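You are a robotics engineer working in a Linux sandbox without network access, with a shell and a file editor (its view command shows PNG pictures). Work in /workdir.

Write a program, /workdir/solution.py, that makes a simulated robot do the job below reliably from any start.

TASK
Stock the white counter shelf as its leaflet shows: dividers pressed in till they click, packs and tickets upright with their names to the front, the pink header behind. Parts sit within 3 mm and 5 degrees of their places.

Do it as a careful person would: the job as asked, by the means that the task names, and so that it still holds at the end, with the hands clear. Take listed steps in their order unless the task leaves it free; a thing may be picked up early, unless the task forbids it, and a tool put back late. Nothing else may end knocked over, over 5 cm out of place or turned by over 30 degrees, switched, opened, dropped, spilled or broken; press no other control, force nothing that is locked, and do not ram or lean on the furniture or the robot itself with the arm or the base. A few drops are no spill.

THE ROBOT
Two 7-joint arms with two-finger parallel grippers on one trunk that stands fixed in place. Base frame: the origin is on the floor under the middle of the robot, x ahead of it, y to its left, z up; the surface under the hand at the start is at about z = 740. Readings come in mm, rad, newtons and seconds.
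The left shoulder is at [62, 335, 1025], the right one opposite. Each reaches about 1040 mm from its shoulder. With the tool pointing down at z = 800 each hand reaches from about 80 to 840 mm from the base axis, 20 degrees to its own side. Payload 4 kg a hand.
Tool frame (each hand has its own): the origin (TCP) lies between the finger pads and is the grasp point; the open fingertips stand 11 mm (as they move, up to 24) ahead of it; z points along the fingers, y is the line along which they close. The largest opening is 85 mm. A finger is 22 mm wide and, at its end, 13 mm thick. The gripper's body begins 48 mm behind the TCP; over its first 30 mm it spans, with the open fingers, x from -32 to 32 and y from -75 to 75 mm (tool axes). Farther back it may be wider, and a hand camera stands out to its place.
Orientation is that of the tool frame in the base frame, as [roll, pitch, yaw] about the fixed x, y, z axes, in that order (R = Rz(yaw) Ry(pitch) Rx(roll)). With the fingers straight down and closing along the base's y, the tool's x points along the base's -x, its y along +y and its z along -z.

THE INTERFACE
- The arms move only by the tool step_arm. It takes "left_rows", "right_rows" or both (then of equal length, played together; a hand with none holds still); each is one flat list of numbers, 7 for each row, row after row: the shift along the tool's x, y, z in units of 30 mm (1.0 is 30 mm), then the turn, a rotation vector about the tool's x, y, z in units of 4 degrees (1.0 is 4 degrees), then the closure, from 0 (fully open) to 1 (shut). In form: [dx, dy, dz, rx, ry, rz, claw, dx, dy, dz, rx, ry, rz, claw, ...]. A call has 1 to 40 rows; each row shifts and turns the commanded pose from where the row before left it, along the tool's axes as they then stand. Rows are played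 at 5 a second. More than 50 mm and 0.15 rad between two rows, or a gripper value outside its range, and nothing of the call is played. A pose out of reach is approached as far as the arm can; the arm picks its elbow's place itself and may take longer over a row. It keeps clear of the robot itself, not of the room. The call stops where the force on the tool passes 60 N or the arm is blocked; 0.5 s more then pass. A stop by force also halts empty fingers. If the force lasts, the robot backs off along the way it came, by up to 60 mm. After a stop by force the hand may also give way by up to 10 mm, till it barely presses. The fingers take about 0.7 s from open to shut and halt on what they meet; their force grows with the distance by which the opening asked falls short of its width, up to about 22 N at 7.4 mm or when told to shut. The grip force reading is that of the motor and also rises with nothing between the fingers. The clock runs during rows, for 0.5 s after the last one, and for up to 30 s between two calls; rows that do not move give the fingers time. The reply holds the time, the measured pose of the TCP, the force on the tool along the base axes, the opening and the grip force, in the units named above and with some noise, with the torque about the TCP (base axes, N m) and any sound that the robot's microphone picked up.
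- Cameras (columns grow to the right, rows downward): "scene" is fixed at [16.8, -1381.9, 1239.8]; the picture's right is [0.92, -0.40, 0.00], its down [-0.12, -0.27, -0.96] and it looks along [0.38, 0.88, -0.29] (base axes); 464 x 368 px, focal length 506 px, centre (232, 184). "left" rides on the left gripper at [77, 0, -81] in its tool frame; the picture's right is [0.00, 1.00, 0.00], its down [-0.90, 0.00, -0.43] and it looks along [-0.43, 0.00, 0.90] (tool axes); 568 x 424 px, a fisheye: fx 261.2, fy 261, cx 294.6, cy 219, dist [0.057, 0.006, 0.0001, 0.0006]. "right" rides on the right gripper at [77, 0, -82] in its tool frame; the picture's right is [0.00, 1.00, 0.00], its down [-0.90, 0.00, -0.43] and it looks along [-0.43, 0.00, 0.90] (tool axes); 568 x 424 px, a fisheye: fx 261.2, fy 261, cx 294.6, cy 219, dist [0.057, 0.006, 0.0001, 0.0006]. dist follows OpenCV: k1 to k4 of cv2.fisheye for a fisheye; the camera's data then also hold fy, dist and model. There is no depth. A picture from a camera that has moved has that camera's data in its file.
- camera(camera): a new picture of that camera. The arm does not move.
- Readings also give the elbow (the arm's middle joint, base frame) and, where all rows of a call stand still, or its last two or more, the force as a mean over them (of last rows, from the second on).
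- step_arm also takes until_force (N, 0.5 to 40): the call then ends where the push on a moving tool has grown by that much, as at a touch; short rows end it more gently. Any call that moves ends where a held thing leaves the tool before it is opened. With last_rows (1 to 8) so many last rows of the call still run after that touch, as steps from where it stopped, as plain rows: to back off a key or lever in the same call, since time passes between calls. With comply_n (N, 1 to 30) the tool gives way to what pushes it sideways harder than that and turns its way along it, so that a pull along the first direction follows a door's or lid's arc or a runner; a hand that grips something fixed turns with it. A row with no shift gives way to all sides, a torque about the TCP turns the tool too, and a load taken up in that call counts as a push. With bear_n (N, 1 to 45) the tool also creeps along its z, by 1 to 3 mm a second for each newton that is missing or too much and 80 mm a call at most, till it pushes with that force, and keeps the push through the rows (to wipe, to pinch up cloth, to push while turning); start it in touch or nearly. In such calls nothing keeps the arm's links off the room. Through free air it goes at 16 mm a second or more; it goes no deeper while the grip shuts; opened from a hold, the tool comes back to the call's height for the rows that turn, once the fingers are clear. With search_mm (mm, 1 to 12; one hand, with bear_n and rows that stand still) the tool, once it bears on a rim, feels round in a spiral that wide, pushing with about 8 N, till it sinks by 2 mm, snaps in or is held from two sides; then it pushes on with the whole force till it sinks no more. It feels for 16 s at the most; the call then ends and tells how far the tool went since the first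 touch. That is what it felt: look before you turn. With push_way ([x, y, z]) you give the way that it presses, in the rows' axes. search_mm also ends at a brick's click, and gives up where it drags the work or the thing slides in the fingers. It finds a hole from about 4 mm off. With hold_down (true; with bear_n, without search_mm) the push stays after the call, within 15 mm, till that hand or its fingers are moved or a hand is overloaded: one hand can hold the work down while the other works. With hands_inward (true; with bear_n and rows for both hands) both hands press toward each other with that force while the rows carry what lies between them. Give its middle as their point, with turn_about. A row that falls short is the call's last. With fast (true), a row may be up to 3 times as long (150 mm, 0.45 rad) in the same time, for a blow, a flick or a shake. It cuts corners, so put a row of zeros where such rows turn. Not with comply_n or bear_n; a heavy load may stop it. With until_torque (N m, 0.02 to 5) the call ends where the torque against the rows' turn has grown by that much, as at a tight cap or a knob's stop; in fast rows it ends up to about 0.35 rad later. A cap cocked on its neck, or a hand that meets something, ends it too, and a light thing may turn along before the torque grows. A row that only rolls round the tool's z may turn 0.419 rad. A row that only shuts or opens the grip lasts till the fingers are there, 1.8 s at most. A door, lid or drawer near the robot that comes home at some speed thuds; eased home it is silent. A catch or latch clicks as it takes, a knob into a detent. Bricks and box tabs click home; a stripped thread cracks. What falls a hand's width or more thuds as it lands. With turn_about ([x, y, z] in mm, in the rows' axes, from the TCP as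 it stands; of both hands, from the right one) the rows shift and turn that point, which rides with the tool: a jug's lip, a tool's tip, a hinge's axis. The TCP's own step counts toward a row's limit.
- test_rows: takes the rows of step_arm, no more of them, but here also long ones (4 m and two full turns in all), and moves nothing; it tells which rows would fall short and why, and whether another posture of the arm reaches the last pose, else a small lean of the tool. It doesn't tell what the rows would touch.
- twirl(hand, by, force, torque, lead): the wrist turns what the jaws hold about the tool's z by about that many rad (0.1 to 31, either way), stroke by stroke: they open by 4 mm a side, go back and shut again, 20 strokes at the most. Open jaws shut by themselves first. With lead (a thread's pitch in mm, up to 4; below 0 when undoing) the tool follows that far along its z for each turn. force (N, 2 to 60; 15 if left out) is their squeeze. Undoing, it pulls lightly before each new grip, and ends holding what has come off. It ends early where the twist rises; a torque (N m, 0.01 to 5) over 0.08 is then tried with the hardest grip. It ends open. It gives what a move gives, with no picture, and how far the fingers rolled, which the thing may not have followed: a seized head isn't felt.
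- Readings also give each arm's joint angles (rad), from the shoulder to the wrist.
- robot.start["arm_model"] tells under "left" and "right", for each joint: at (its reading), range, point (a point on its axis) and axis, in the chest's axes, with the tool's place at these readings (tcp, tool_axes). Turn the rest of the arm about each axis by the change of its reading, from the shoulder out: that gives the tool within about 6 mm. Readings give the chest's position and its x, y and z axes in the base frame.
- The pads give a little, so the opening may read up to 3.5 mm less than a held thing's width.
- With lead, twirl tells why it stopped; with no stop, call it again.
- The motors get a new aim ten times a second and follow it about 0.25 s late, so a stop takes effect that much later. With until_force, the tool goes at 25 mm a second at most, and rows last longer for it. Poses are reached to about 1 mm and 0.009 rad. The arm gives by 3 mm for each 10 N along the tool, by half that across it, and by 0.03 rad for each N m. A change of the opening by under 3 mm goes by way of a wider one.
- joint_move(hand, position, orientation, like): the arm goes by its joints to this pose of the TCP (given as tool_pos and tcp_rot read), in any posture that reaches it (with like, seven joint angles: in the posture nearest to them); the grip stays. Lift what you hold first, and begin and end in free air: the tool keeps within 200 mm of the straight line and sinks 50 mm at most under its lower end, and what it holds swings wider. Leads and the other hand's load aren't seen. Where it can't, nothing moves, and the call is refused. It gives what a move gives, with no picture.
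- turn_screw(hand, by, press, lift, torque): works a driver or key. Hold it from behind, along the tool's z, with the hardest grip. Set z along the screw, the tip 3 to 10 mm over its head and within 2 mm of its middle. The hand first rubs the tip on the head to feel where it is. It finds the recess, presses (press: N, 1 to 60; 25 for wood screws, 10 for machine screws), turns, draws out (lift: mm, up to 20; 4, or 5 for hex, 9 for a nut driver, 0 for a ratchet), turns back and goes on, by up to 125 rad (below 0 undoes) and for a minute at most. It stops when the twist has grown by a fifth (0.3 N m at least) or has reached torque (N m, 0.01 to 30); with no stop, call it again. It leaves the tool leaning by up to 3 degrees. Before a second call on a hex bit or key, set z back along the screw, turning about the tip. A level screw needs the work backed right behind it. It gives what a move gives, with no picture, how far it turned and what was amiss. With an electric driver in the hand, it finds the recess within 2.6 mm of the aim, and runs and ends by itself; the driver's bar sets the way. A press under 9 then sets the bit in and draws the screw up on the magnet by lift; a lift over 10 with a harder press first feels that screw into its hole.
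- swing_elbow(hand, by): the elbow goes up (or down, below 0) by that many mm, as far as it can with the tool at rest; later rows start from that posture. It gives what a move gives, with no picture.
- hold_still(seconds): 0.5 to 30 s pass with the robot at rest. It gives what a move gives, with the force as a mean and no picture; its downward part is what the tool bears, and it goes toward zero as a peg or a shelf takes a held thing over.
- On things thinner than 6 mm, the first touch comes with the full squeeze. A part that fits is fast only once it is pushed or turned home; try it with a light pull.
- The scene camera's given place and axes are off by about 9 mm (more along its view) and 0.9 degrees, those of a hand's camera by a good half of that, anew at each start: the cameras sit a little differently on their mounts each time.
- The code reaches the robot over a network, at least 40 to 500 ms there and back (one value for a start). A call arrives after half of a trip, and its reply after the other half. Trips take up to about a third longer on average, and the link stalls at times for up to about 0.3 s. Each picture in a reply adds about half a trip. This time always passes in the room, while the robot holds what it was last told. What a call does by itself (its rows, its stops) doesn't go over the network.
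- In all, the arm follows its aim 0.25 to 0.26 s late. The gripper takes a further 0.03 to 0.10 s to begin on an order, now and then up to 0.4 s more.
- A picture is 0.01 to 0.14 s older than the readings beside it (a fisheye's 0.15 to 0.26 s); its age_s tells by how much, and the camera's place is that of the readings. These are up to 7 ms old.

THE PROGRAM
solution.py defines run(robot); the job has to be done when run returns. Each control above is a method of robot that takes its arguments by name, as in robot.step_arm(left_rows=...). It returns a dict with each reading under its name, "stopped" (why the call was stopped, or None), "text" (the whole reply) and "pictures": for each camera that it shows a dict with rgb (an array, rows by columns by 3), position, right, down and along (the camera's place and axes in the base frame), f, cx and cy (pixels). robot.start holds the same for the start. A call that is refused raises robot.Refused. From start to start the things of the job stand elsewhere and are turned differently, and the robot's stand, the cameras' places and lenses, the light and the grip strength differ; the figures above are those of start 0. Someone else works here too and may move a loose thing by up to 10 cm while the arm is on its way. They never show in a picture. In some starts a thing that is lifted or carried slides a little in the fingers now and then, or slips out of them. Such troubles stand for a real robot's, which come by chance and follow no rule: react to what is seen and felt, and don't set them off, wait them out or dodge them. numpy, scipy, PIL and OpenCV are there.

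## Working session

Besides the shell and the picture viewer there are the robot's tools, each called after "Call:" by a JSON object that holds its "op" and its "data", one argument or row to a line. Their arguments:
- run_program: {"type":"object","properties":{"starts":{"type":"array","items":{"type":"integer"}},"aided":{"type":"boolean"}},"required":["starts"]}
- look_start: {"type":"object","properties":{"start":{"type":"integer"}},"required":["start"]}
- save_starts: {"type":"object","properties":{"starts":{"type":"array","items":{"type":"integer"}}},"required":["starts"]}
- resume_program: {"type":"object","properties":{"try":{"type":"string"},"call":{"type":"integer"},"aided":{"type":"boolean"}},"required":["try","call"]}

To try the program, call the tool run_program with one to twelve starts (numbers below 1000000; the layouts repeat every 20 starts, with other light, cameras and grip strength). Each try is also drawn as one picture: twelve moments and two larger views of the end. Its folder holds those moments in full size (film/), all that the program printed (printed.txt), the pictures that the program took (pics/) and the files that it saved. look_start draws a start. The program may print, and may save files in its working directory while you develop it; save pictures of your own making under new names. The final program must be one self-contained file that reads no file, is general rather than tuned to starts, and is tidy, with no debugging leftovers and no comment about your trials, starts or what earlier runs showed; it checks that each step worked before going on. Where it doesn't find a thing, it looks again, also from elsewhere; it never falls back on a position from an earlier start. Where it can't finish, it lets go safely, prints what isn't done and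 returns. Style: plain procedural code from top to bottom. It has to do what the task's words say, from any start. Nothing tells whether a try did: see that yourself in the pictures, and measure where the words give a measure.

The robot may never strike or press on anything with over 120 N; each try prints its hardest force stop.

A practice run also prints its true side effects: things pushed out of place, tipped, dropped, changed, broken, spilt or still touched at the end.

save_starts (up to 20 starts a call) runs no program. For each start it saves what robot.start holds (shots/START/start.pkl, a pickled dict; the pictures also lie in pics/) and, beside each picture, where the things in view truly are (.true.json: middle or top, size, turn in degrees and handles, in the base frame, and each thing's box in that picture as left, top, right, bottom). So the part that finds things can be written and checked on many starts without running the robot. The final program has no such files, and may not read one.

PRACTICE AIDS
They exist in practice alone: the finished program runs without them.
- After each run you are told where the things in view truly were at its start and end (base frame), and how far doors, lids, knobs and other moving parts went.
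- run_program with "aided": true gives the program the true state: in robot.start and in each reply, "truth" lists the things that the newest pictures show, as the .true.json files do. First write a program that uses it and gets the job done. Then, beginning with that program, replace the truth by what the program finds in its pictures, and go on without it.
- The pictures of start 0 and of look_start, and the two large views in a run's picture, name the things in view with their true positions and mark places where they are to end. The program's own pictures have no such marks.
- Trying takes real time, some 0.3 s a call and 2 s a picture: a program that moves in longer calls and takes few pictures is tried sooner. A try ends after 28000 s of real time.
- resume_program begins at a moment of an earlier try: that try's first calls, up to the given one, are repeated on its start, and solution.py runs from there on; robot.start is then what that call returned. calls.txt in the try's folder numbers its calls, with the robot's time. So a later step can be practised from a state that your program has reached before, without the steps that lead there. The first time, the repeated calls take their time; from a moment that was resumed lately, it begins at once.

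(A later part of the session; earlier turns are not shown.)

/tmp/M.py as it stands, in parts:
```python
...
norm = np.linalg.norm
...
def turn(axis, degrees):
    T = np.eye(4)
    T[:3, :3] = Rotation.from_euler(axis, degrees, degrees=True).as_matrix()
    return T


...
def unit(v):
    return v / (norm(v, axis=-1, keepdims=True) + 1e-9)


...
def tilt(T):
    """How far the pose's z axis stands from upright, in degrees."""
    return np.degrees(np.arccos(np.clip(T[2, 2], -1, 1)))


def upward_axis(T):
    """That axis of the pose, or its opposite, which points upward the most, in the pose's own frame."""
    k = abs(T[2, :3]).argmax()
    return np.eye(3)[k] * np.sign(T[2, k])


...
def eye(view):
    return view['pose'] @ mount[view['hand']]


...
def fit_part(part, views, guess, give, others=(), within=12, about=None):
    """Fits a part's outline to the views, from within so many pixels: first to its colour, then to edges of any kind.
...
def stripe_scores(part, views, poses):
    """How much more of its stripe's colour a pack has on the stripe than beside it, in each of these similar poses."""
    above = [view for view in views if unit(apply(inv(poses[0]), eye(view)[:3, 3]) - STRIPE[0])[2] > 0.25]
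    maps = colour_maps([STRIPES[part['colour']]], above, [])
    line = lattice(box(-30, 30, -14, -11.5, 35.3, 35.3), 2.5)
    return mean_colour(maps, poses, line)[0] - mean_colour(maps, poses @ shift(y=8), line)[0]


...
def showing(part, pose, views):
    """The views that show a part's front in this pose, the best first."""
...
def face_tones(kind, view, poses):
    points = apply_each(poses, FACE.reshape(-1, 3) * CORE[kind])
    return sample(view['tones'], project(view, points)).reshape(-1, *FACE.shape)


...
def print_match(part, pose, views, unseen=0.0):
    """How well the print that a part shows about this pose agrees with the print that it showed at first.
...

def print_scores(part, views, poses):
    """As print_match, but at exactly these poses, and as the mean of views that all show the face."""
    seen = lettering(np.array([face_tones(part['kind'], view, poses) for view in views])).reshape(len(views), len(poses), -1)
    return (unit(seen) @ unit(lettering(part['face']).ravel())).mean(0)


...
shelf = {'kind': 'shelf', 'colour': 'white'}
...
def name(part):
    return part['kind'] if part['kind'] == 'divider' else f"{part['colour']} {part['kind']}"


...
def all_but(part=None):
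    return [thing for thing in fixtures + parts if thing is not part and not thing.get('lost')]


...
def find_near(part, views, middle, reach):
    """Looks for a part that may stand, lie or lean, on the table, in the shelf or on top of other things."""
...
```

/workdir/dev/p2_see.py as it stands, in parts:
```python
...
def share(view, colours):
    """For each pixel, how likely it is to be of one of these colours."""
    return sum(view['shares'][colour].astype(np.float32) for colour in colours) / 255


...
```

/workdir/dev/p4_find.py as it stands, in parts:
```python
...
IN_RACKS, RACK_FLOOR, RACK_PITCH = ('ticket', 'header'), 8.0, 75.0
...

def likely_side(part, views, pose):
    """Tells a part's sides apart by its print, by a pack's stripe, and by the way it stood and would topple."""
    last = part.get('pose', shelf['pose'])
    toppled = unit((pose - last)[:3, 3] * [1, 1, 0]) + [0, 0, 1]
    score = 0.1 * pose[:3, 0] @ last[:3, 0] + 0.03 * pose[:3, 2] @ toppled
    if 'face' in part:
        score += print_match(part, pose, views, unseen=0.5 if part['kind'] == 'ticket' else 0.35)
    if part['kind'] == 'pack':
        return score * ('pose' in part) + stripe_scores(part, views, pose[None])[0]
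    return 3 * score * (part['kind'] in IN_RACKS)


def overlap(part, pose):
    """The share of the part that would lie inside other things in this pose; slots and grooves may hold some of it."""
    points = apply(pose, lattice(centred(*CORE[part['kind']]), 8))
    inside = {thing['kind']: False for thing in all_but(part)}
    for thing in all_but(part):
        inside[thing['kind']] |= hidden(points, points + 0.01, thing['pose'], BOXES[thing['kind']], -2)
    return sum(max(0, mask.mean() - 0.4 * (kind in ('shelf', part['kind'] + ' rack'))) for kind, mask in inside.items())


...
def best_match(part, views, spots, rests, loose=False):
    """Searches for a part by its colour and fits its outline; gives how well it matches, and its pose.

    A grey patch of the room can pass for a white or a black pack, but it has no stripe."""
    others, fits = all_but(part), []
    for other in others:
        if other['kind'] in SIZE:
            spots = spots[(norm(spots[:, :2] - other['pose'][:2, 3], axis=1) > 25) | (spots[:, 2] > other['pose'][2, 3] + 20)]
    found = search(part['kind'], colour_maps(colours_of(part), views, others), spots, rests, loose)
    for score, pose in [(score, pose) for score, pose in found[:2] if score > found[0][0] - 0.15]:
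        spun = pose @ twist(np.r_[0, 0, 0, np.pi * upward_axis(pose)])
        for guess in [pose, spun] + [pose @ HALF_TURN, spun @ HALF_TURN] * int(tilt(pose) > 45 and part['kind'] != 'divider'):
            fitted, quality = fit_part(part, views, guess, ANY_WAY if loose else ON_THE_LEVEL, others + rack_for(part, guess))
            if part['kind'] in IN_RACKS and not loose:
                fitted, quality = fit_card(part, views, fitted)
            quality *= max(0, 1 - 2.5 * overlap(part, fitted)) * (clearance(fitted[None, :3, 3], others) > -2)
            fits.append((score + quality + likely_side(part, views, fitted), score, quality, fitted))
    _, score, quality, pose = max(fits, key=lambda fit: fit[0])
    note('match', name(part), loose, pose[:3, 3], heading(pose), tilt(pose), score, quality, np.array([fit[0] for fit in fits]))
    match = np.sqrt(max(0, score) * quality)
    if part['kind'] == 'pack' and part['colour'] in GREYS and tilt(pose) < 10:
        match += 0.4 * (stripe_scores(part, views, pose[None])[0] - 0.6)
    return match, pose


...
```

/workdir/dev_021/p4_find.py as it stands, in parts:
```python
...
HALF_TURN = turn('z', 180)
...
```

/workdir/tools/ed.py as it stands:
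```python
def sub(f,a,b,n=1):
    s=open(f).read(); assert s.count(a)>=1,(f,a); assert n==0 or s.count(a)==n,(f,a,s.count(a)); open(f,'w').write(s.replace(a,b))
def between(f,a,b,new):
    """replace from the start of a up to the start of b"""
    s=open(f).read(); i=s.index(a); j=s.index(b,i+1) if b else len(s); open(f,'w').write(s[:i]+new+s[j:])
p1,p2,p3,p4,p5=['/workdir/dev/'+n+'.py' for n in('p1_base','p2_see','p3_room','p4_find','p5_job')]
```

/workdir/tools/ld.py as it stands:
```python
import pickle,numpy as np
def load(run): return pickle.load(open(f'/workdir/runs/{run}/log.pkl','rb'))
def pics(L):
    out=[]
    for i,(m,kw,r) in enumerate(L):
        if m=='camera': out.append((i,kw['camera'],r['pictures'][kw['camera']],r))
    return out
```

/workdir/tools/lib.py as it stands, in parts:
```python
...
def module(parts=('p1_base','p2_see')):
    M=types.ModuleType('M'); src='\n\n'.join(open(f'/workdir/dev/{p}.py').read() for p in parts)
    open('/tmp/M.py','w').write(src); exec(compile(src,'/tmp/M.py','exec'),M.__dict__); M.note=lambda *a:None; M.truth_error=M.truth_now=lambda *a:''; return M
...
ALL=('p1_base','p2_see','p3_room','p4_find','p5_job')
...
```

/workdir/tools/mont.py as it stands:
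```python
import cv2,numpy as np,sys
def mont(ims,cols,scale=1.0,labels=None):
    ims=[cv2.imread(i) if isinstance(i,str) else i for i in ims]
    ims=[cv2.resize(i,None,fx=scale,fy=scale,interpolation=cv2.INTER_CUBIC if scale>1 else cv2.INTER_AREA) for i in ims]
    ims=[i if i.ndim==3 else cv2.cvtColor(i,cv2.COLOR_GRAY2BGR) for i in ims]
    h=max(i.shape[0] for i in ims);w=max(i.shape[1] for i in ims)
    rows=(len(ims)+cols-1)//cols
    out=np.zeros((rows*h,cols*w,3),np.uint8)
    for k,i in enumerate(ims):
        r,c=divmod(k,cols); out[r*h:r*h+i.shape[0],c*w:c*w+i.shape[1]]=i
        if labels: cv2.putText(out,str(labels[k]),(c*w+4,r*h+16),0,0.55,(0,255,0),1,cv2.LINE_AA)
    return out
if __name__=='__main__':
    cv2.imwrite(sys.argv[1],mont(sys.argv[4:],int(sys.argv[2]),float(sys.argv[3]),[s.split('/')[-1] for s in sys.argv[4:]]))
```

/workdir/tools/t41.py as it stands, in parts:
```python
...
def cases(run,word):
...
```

View /workdir/view/a.png

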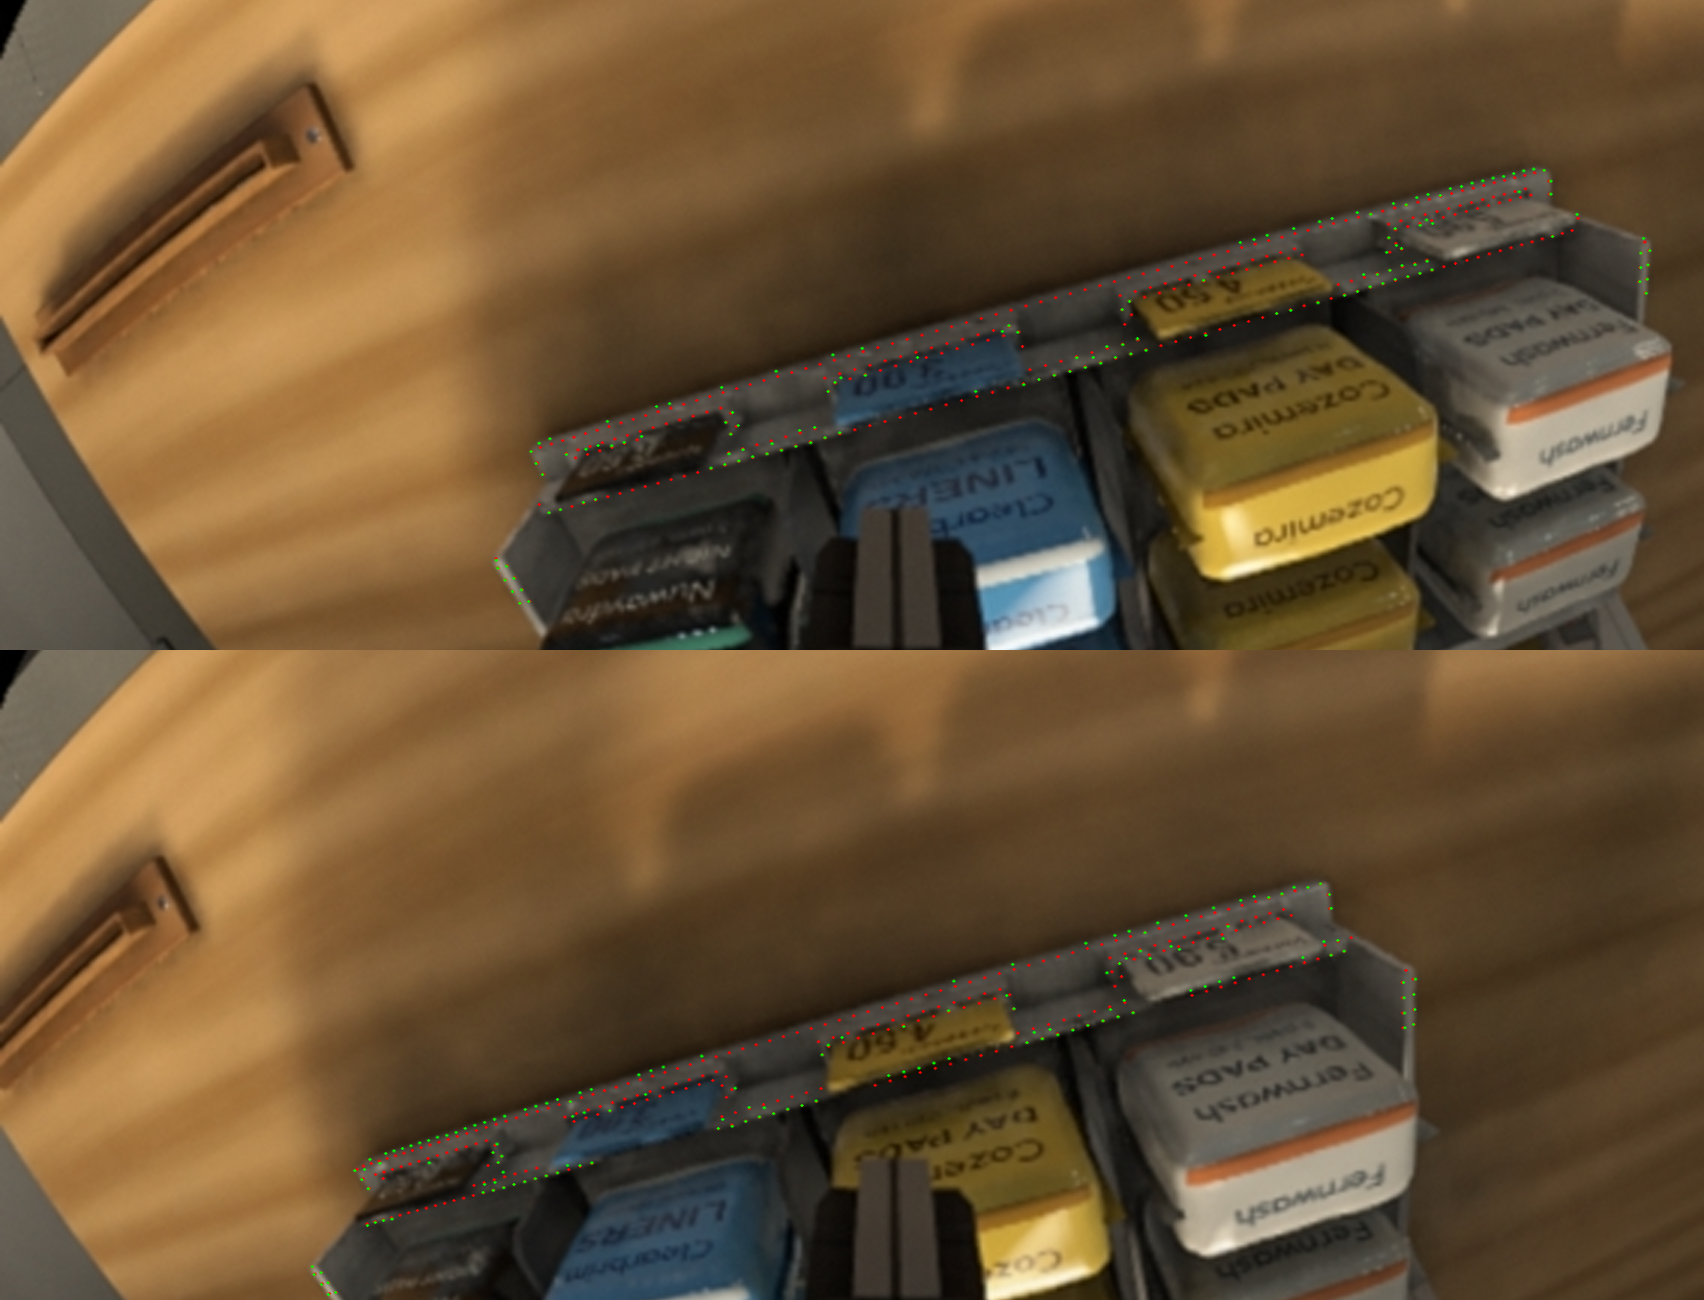

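```bash
cd /workdir/tools; export OMP_NUM_THREADS=1; python t63.py 027_start99 025_start70 025_start74 025_start77 024_start61 024_start62
```

```text
(no output)
```

View /workdir/view/a.png

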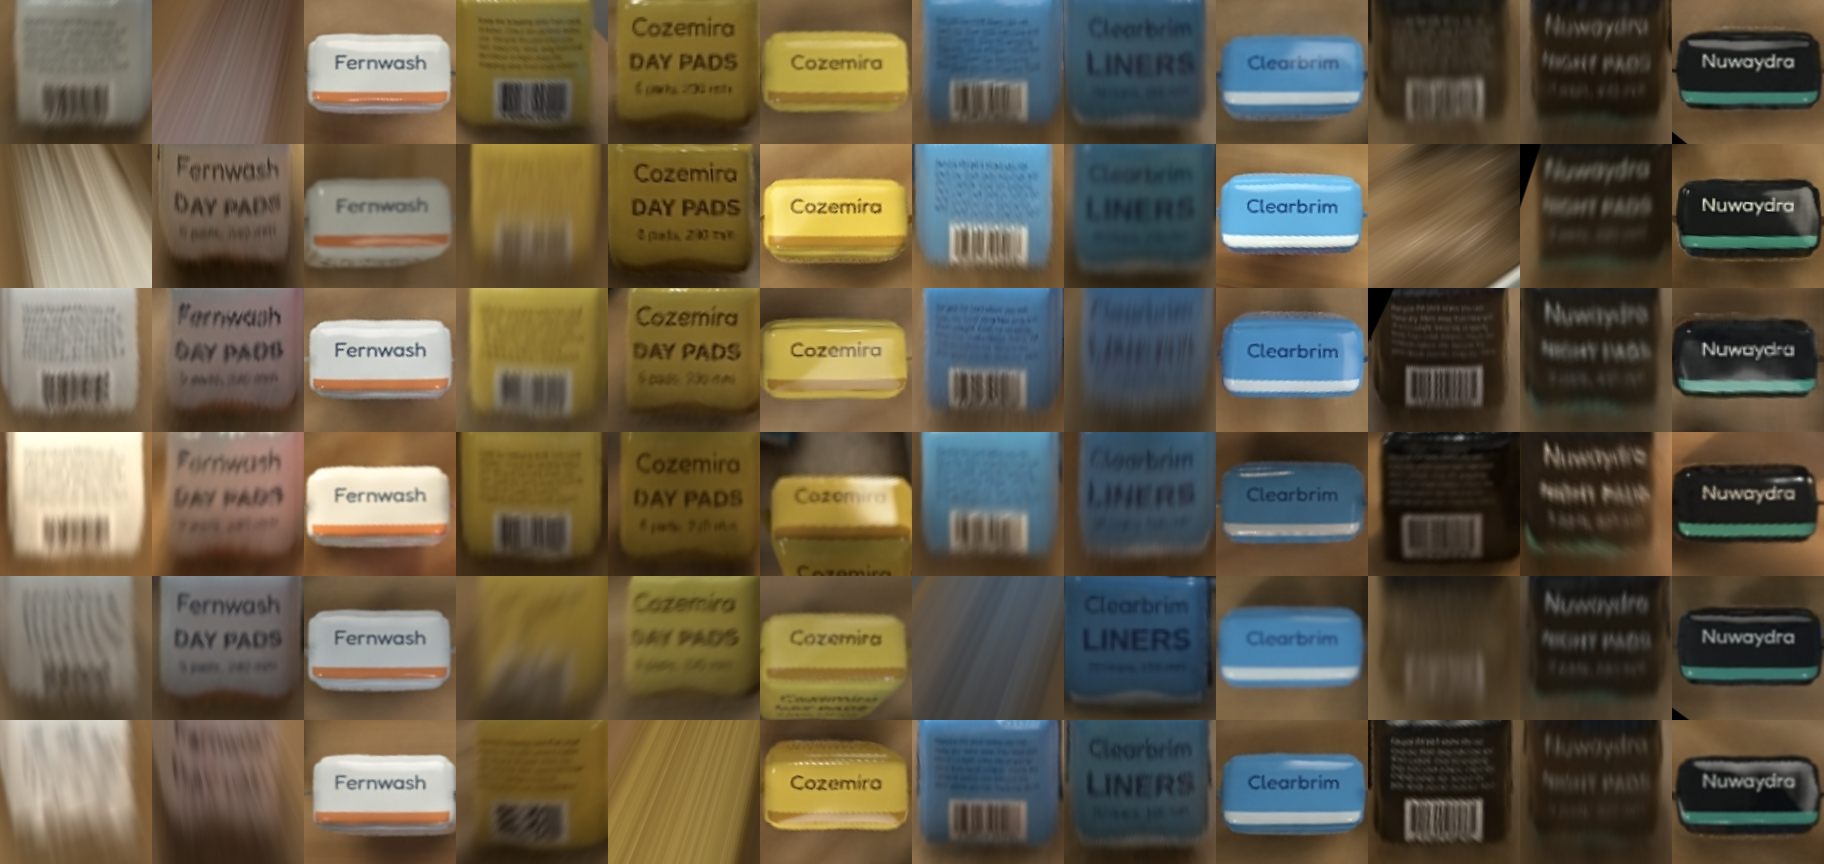

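```bash
cd /workdir/tools; python - <<'E'
from ed import *
sub(p2,'def print_scores(part, views, poses):','''def barcode_score(part, views, pose):
    """How clearly a label stands out from the wrapper low on a pack's back, where its barcode is; from 0 to 1."""
    back, scores = pose @ turn('x', 180), []
    for view in showing(part, back, views)[:2]:
        band = face_tones('pack', view, back[None])[0, 4:10].mean(0)
        scores.append(min(norm(band[13:36].mean(0) - beside.mean(0)) for beside in (band[2:7], band[42:47])))
    return min(1, 3 * np.mean(scores or 0))


def print_scores(part, views, poses):''')
E
cat > t69.py <<'E'
"""evidence for the four flips of packs: print, stripe, barcode"""
from lib import *
M=module(ALL)
FL=[np.eye(4),M.turn('z',180),M.turn('x',180),M.turn('y',180)]
def show(tag,p,V,pose):
    out=[]
    for f in FL:
        T,q=M.fit_part(p,V,pose@f,M.ON_THE_LEVEL,M.all_but(p))
        out.append('t%3.0f up%s q%.2f p%5.2f s%5.2f b%.2f |'%(M.tilt(T),'xyz'[abs(M.upward_axis(T)).argmax()]+'-+'[int(M.upward_axis(T).sum()>0)],q,M.print_match(p,T,V,unseen=.35) if 'face' in p else -1,M.stripe_scores(p,V,T[None])[0],M.barcode_score(p,V,T)))
    print(tag,M.name(p),*out,flush=True)
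if __name__=='__main__':
    from t41 import cases
    import t41;M=t41.M
    for run in sys.argv[1:]:
        for i,m0,p,V,tr,mid in cases(run,'pack'):
            p['lost']=True
            match,pose=M.find_near(p,V,mid,130)
            t=min(tr,key=lambda t:np.linalg.norm(t['centre']-pose[:3,3])) if tr else None
            show('%s %d m%.2f true tilt %s'%(run[4:],i,match,t and t['tilt']),p,V,pose)
E
grep -c "again [a-z]* pack" ../runs/02[1-7]*/notes.txt | grep -v ":0" | tr '\n' ' '; export OMP_NUM_THREADS=1; (python t69.py 022_start14 025_start79 025_start70 025_start71 > /tmp/a.txt &  python t69.py 021_start0 021_start3 025_start73 025_start74 025_start76 025_start77 > /tmp/b.txt; wait); cat /tmp/a.txt /tmp/b.txt
```

```text
../runs/021_start0/notes.txt:7 ../runs/021_start1/notes.txt:4 ../runs/021_start11/notes.txt:25 ../runs/021_start3/notes.txt:6 ../runs/022_start14/notes.txt:5 ../runs/022_start15/notes.txt:9 ../runs/022_start17/notes.txt:2 ../runs/022_start18/notes.txt:3 ../runs/022_start2/notes.txt:1 ../runs/022_start5/notes.txt:2 ../runs/022_start8/notes.txt:7 ../runs/024_start61/notes.txt:2 ../runs/024_start63/notes.txt:1 ../runs/024_start65/notes.txt:3 ../runs/024_start68/notes.txt:1 ../runs/025_start71/notes.txt:2 ../runs/025_start76/notes.txt:7 ../runs/025_start77/notes.txt:1 ../runs/025_start78/notes.txt:1 ../runs/025_start79/notes.txt:8 ../runs/027_start98/notes.txt:3 start14 182 m0.98 true tilt 0 white pack t  0 upz+ q0.84 p 0.96 s 0.86 b0.67 | t  0 upz+ q0.63 p 0.10 s 0.00 b0.26 | t180 upz- q0.88 p 0.25 s 0.00 b0.28 | t180 upz- q0.89 p 0.49 s 0.00 b0.07 |
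start14 191 m0.99 true tilt 0 white pack t  0 upz+ q0.88 p 0.96 s 0.85 b1.00 | t  0 upz+ q0.63 p 0.19 s 0.00 b0.31 | t180 upz- q0.91 p 0.21 s 0.00 b0.37 | t180 upz- q0.91 p 0.52 s 0.00 b0.06 |
start14 377 m0.85 true tilt 0 blue pack t  0 upz+ q0.88 p 0.86 s 0.95 b1.00 | t  0 upz+ q0.60 p 0.39 s 0.06 b0.02 | t180 upz- q0.90 p 0.26 s 0.00 b0.33 | t180 upz- q0.90 p 0.50 s 0.00 b0.06 |
start14 428 m0.63 true tilt 90 black pack t 90 upy- q0.62 p 0.91 s 0.00 b0.00 | t 90 upy+ q0.60 p 0.35 s 0.00 b0.29 | t 90 upy+ q0.61 p 0.35 s 0.00 b0.54 | t 90 upy- q0.62 p 0.46 s 0.00 b0.00 |
start14 477 m0.79 true tilt 0 black pack t  0 upz+ q0.74 p 0.94 s 0.97 b1.00 | t  0 upz+ q0.54 p 0.27 s-0.02 b0.32 | t180 upz- q0.66 p 0.09 s 0.00 b0.39 | t180 upz- q0.66 p 0.35 s 0.00 b0.32 |
start79 227 m0.84 true tilt 0 blue pack t  0 upz+ q0.85 p 0.79 s 0.93 b1.00 | t  0 upz+ q0.62 p 0.27 s 0.11 b0.48 | t180 upz- q0.85 p 0.37 s 0.00 b0.28 | t180 upz- q0.84 p 0.51 s 0.00 b0.31 |
start79 236 m0.85 true tilt 0 blue pack t  0 upz+ q0.87 p 0.96 s 0.90 b1.00 | t  0 upz+ q0.63 p 0.42 s-0.02 b0.18 | t180 upz- q0.89 p 0.35 s 0.00 b0.27 | t180 upz- q0.90 p 0.68 s 0.00 b0.10 |
start79 411 m0.93 true tilt 90 white pack t 90 upy+ q0.89 p-1.00 s 0.00 b1.00 | t 90 upy- q0.89 p-1.00 s 0.00 b0.00 | t 90 upy- q0.77 p-1.00 s-0.00 b0.00 | t 90 upy+ q0.89 p-1.00 s 0.00 b0.04 |
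start79 420 m0.87 true tilt 90 white pack t 90 upy+ q0.78 p-1.00 s 0.00 b1.00 | t 90 upy- q0.77 p-1.00 s 0.00 b0.00 | t 90 upy- q0.77 p-1.00 s 0.00 b0.00 | t 90 upy+ q0.77 p-1.00 s 0.00 b0.15 |
start79 452 m0.89 true tilt 90 white pack t 90 upy+ q0.80 p-1.00 s 0.01 b1.00 | t 90 upy- q0.82 p-1.00 s 0.00 b0.00 | t 90 upy- q0.81 p-1.00 s 0.00 b0.00 | t 90 upy+ q0.82 p-1.00 s 0.00 b0.05 |
start79 486 m0.92 true tilt 90 white pack t 90 upy+ q0.86 p-1.00 s 0.01 b1.00 | t 90 upy- q0.86 p-1.00 s 0.00 b0.00 | t 90 upy- q0.86 p-1.00 s 0.00 b0.00 | t 90 upy+ q0.86 p-1.00 s 0.00 b0.06 |
start79 529 m0.92 true tilt 0 white pack t  0 upz+ q0.86 p-1.00 s 0.71 b1.00 | t  0 upz+ q0.68 p-1.00 s 0.00 b0.14 | t180 upz- q0.89 p-1.00 s 0.00 b0.13 | t180 upz- q0.89 p-1.00 s 0.00 b0.06 |
start79 984 m0.83 true tilt 0 yellow pack t  0 upz+ q0.79 p 0.74 s 0.77 b0.00 | t  0 upz+ q0.59 p 0.35 s-0.03 b0.45 | t180 upz- q0.80 p 0.35 s 0.00 b0.29 | t180 upz- q0.81 p 0.27 s 0.00 b0.00 |
start71 232 m0.77 true tilt 0 black pack t  0 upz+ q0.79 p 0.85 s 0.86 b0.00 | t  0 upz+ q0.61 p 0.35 s-0.01 b0.45 | t180 upz- q0.62 p 0.35 s 0.00 b0.33 | t180 upz- q0.65 p 0.61 s 0.00 b0.00 |
start71 241 m0.77 true tilt 0 black pack t  0 upz+ q0.75 p 0.88 s 0.92 b1.00 | t  0 upz+ q0.57 p 0.18 s-0.01 b0.58 | t180 upz- q0.68 p 0.16 s 0.00 b0.41 | t180 upz- q0.67 p 0.49 s 0.00 b0.85 |
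start0 260 m0.71 true tilt 0 black pack t  0 upz+ q0.75 p-1.00 s 0.94 b1.00 | t  0 upz+ q0.54 p-1.00 s-0.02 b0.52 | t180 upz- q0.65 p-1.00 s 0.00 b0.57 | t180 upz- q0.65 p-1.00 s 0.00 b0.41 |
start0 269 m0.70 true tilt 0 black pack t  0 upz+ q0.73 p-1.00 s 0.93 b1.00 | t  0 upz+ q0.55 p-1.00 s-0.01 b0.50 | t180 upz- q0.65 p-1.00 s 0.00 b0.60 | t180 upz- q0.65 p-1.00 s 0.00 b0.40 |
start0 319 m0.83 true tilt 0 blue pack t  0 upz+ q0.82 p-1.00 s 0.97 b0.43 | t  0 upz+ q0.59 p-1.00 s 0.12 b0.09 | t180 upz- q0.80 p-1.00 s 0.00 b0.26 | t180 upz- q0.80 p-1.00 s 0.00 b0.13 |
start0 328 m0.83 true tilt 0 blue pack t  0 upz+ q0.86 p-1.00 s 0.90 b0.73 | t  0 upz+ q0.67 p-1.00 s 0.14 b0.17 | t180 upz- q0.89 p-1.00 s 0.00 b0.14 | t180 upz- q0.88 p-1.00 s 0.00 b0.16 |
start0 378 m0.89 true tilt 0 yellow pack t  0 upz+ q0.84 p-1.00 s 0.68 b1.00 | t  0 upz+ q0.55 p-1.00 s-0.03 b0.18 | t180 upz- q0.86 p-1.00 s 0.00 b0.20 | t180 upz- q0.84 p-1.00 s 0.00 b0.04 |
start0 439 m0.85 true tilt 0 blue pack t  0 upz+ q0.86 p-1.00 s 0.95 b0.74 | t  0 upz+ q0.61 p-1.00 s 0.07 b0.25 | t180 upz- q0.87 p-1.00 s 0.00 b0.08 | t180 upz- q0.87 p-1.00 s 0.00 b0.30 |
start0 532 m0.78 true tilt 0 black pack t  0 upz+ q0.74 p-1.00 s 0.96 b1.00 | t  0 upz+ q0.47 p-1.00 s-0.03 b0.32 | t180 upz- q0.70 p-1.00 s 0.00 b0.57 | t180 upz- q0.68 p-1.00 s 0.00 b0.33 |
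start3 307 m0.83 true tilt 0 blue pack t  0 upz+ q0.86 p-1.00 s 0.96 b0.66 | t  0 upz+ q0.58 p-1.00 s-0.04 b0.11 | t180 upz- q0.85 p-1.00 s 0.00 b0.29 | t180 upz- q0.85 p-1.00 s 0.00 b0.18 |
start3 356 m0.76 true tilt 0 yellow pack t  0 upz+ q0.69 p-1.00 s 0.56 b1.00 | t  0 upz+ q0.53 p-1.00 s-0.02 b0.13 | t180 upz- q0.69 p-1.00 s 0.00 b0.22 | t180 upz- q0.69 p-1.00 s 0.00 b0.22 |
start3 378 m0.78 true tilt 0 yellow pack t  0 upz+ q0.71 p-1.00 s 0.56 b1.00 | t  0 upz+ q0.54 p-1.00 s-0.02 b0.14 | t180 upz- q0.71 p-1.00 s 0.00 b0.18 | t180 upz- q0.72 p-1.00 s 0.00 b0.18 |
start3 448 m0.92 true tilt 0 white pack t  0 upz+ q0.82 p-1.00 s 0.79 b0.81 | t  0 upz+ q0.65 p-1.00 s 0.00 b0.10 | t180 upz- q0.87 p-1.00 s 0.00 b0.21 | t180 upz- q0.87 p-1.00 s 0.00 b0.21 |
start3 1003 m0.73 true tilt 0 white pack t  0 upz+ q0.80 p-1.00 s 0.75 b0.00 | t  0 upz+ q0.55 p-1.00 s 0.00 b0.08 | t180 upz- q0.78 p-1.00 s 0.00 b0.10 | t180 upz- q0.78 p-1.00 s 0.00 b0.00 |
start3 1132 m0.73 true tilt 0 white pack t  0 upz+ q0.82 p-1.00 s 0.75 b0.00 | t  0 upz+ q0.56 p-1.00 s 0.00 b0.06 | t180 upz- q0.78 p-1.00 s 0.00 b0.07 | t180 upz- q0.79 p-1.00 s 0.00 b0.00 |
start76 275 m0.74 true tilt 0 black pack t  0 upz+ q0.78 p 0.94 s 0.96 b1.00 | t  0 upz+ q0.59 p-0.03 s-0.00 b0.67 | t180 upz- q0.73 p 0.29 s 0.00 b0.28 | t180 upz- q0.73 p 0.36 s 0.00 b0.38 |
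start76 284 m0.76 true tilt 0 black pack t  0 upz+ q0.78 p 0.92 s 0.95 b1.00 | t  0 upz+ q0.64 p 0.06 s-0.01 b0.72 | t180 upz- q0.80 p 0.00 s 0.00 b0.46 | t180 upz- q0.80 p 0.46 s 0.00 b0.49 |
start76 417 m0.28 true tilt 0 white pack t 17 upz+ q0.20 p-1.00 s 0.05 b0.07 | t 17 upz+ q0.16 p-1.00 s-0.00 b0.00 | t163 upz- q0.21 p-1.00 s 0.00 b0.00 | t163 upz- q0.20 p-1.00 s 0.00 b0.49 |
start76 426 m0.41 true tilt 0 white pack t 92 upy+ q0.33 p-1.00 s 0.00 b0.22 | t 92 upy- q0.35 p-1.00 s 0.00 b0.00 | t 88 upy- q0.30 p-1.00 s 0.00 b0.00 | t 88 upy+ q0.38 p-1.00 s 0.00 b0.43 |
start76 435 m0.46 true tilt 0 white pack t 90 upy+ q0.42 p-1.00 s 0.00 b0.06 | t 90 upy- q0.42 p-1.00 s 0.00 b0.00 | t 90 upy- q0.41 p-1.00 s 0.00 b0.00 | t 90 upy+ q0.41 p-1.00 s 0.00 b0.11 |
start76 444 m0.73 true tilt 0 white pack t  0 upz+ q0.88 p-1.00 s 0.86 b0.13 | t  0 upz+ q0.56 p-1.00 s 0.00 b0.05 | t180 upz- q0.90 p-1.00 s 0.00 b0.19 | t180 upz- q0.90 p-1.00 s 0.00 b0.09 |
start76 460 m0.96 true tilt 0 white pack t  0 upz+ q0.86 p-1.00 s 0.85 b0.79 | t  0 upz+ q0.64 p-1.00 s 0.00 b0.12 | t180 upz- q0.86 p-1.00 s 0.00 b0.22 | t180 upz- q0.87 p-1.00 s 0.00 b0.13 |
start77 327 m0.79 true tilt 0 yellow pack t  0 upz+ q0.74 p-1.00 s 0.78 b1.00 | t  0 upz+ q0.61 p-1.00 s-0.01 b0.17 | t180 upz- q0.83 p-1.00 s 0.00 b0.49 | t180 upz- q0.84 p-1.00 s 0.00 b0.22 |
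```

```bash
cd /workdir/tools; python - <<'E'
from ed import *
sub(p2,"for colour in colours) / 255","for colour in set(colours)) / 255")
between(p4,"def likely_side","def overlap",'''def likely_side(part, views, pose):
    """Tells a part's sides apart by its print, by a pack's stripe and barcode, and by the way it stood and would topple."""
    last = part.get('pose', shelf['pose'])
    toppled = unit((pose - last)[:3, 3] * [1, 1, 0]) + [0, 0, 1]
    score = 0.1 * pose[:3, 0] @ last[:3, 0] + 0.03 * pose[:3, 2] @ toppled
    if 'face' in part:
        score += print_match(part, pose, views, unseen=0.5 if part['kind'] == 'ticket' else 0.35)
    if part['kind'] == 'pack':
        score += 0.6 * barcode_score(part, views, pose) - 0.3 * on_its_head(pose)
        return score * ('pose' in part) + stripe_scores(part, views, pose[None])[0]
    return 3 * score * (part['kind'] in IN_RACKS)


''')
sub(p4,"""        for guess in [pose, spun] + [pose @ HALF_TURN, spun @ HALF_TURN] * int(tilt(pose) > 45 and part['kind'] != 'divider'):
""","""        over = {'divider': [], 'pack': [turn('x', 180)] * ('pose' in part)}.get(part['kind'], [])
        for guess in [pose, spun] + [T @ flip for T in (pose, spun) for flip in over]:
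""")
E
grep -n "def best_match" -A26 ../dev/p4_find.py
```

```text
134:def best_match(part, views, spots, rests, loose=False):
135-    """Searches for a part by its colour and fits its outline; gives how well it matches, and its pose.
136-
137-    A grey patch of the room can pass for a white or a black pack, but it has no stripe."""
138-    others, fits = all_but(part), []
139-    for other in others:
140-        if other['kind'] in SIZE:
141-            spots = spots[(norm(spots[:, :2] - other['pose'][:2, 3], axis=1) > 25) | (spots[:, 2] > other['pose'][2, 3] + 20)]
142-    found = search(part['kind'], colour_maps(colours_of(part), views, others), spots, rests, loose)
143-    for score, pose in [(score, pose) for score, pose in found[:2] if score > found[0][0] - 0.15]:
144-        spun = pose @ twist(np.r_[0, 0, 0, np.pi * upward_axis(pose)])
145-        over = {'divider': [], 'pack': [turn('x', 180)] * ('pose' in part)}.get(part['kind'], [])
146-        for guess in [pose, spun] + [T @ flip for T in (pose, spun) for flip in over]:
147-            fitted, quality = fit_part(part, views, guess, ANY_WAY if loose else ON_THE_LEVEL, others + rack_for(part, guess))
148-            if part['kind'] in IN_RACKS and not loose:
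149-                fitted, quality = fit_card(part, views, fitted)
150-            quality *= max(0, 1 - 2.5 * overlap(part, fitted)) * (clearance(fitted[None, :3, 3], others) > -2)
151-            fits.append((score + quality + likely_side(part, views, fitted), score, quality, fitted))
152-    _, score, quality, pose = max(fits, key=lambda fit: fit[0])
153-    note('match', name(part), loose, pose[:3, 3], heading(pose), tilt(pose), score, quality, np.array([fit[0] for fit in fits]))
154-    match = np.sqrt(max(0, score) * quality)
155-    if part['kind'] == 'pack' and part['colour'] in GREYS and tilt(pose) < 10:
156-        match += 0.4 * (stripe_scores(part, views, pose[None])[0] - 0.6)
157-    return match, pose
158-
159-
160-def next_in_rack(part, views):
```

```bash
cd /workdir/tools; python - <<'E'
from lib import *
L=load('027_start99');am=L[0][2]['arm_model']['right']
print([j['range'] for j in am['joints']] if 'joints' in am else am)
J=np.array([r['right_joint angles'] for m,k,r in L if 'right_joint angles' in r]);P=np.array([r['right_tool_pos'] for m,k,r in L if 'right_joint angles' in r])
low=P[:,2]<850;d=np.hypot(P[:,0]-62,P[:,1]+335)
for a in range(200,760,60):
    s=low&(d>a)&(d<a+60)
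    if s.any(): print(a,J[s].mean(0).round(2))
E
```

```text
{'at': [0.52168, 0.3913, 1.00618, 1.4844, -0.33074, 1.44531, -2.65046], 'range': [[-3.05433, 3.05433], [-2.19911, 2.19911], [-3.05433, 3.05433], [0.03491, 2.53073], [-3.05433, 3.05433], [-2.04204, 2.04204], [-3.05433, 3.05433]], 'point': [[60.0, -330.0, -128.4], [62.7, -334.7, 0.0], [135.4, -300.2, 194.5], [207.6, -254.8, 386.9], [392.6, -346.8, 359.1], [485.4, -396.2, 346.0], [485.8, -396.2, 178.6]], 'axis': [[0.0, 0.0, 1.0], [-0.4984, 0.867, 0.0], [-0.3306, -0.1901, -0.9244], [0.4105, 0.8531, -0.3222], [-0.8752, 0.4677, 0.1235], [0.4714, 0.8819, 0.0001], [-0.0015, 0.0007, 1.0]], 'slides': [False, False, False, False, False, False, False], 'tcp': [486.0, -396.3, 36.5], 'tool_axes': [[-1.0, -0.0004, -0.0015], [-0.0004, 1.0, -0.0007], [0.0015, -0.0007, -1.0]]}
200 [ 0.58  0.46  0.67  2.47 -0.79  0.41  0.74]
260 [ 0.25  0.47  0.44  2.31 -0.45  0.45 -0.34]
320 [ 0.33  0.54  0.3   2.2  -0.5   0.43  0.28]
380 [ 0.64  0.59  0.41  1.99 -0.44  0.6   0.48]
440 [ 0.83  0.77  0.76  1.75 -0.61  0.9  -0.15]
500 [ 0.89  0.93  0.95  1.52 -0.78  1.16 -0.72]
620 [ 0.91  1.03  0.41  0.99 -0.37  1.2   0.57]
740 [ 0.75  1.11  0.32  0.77 -0.44  1.06  0.54]
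```

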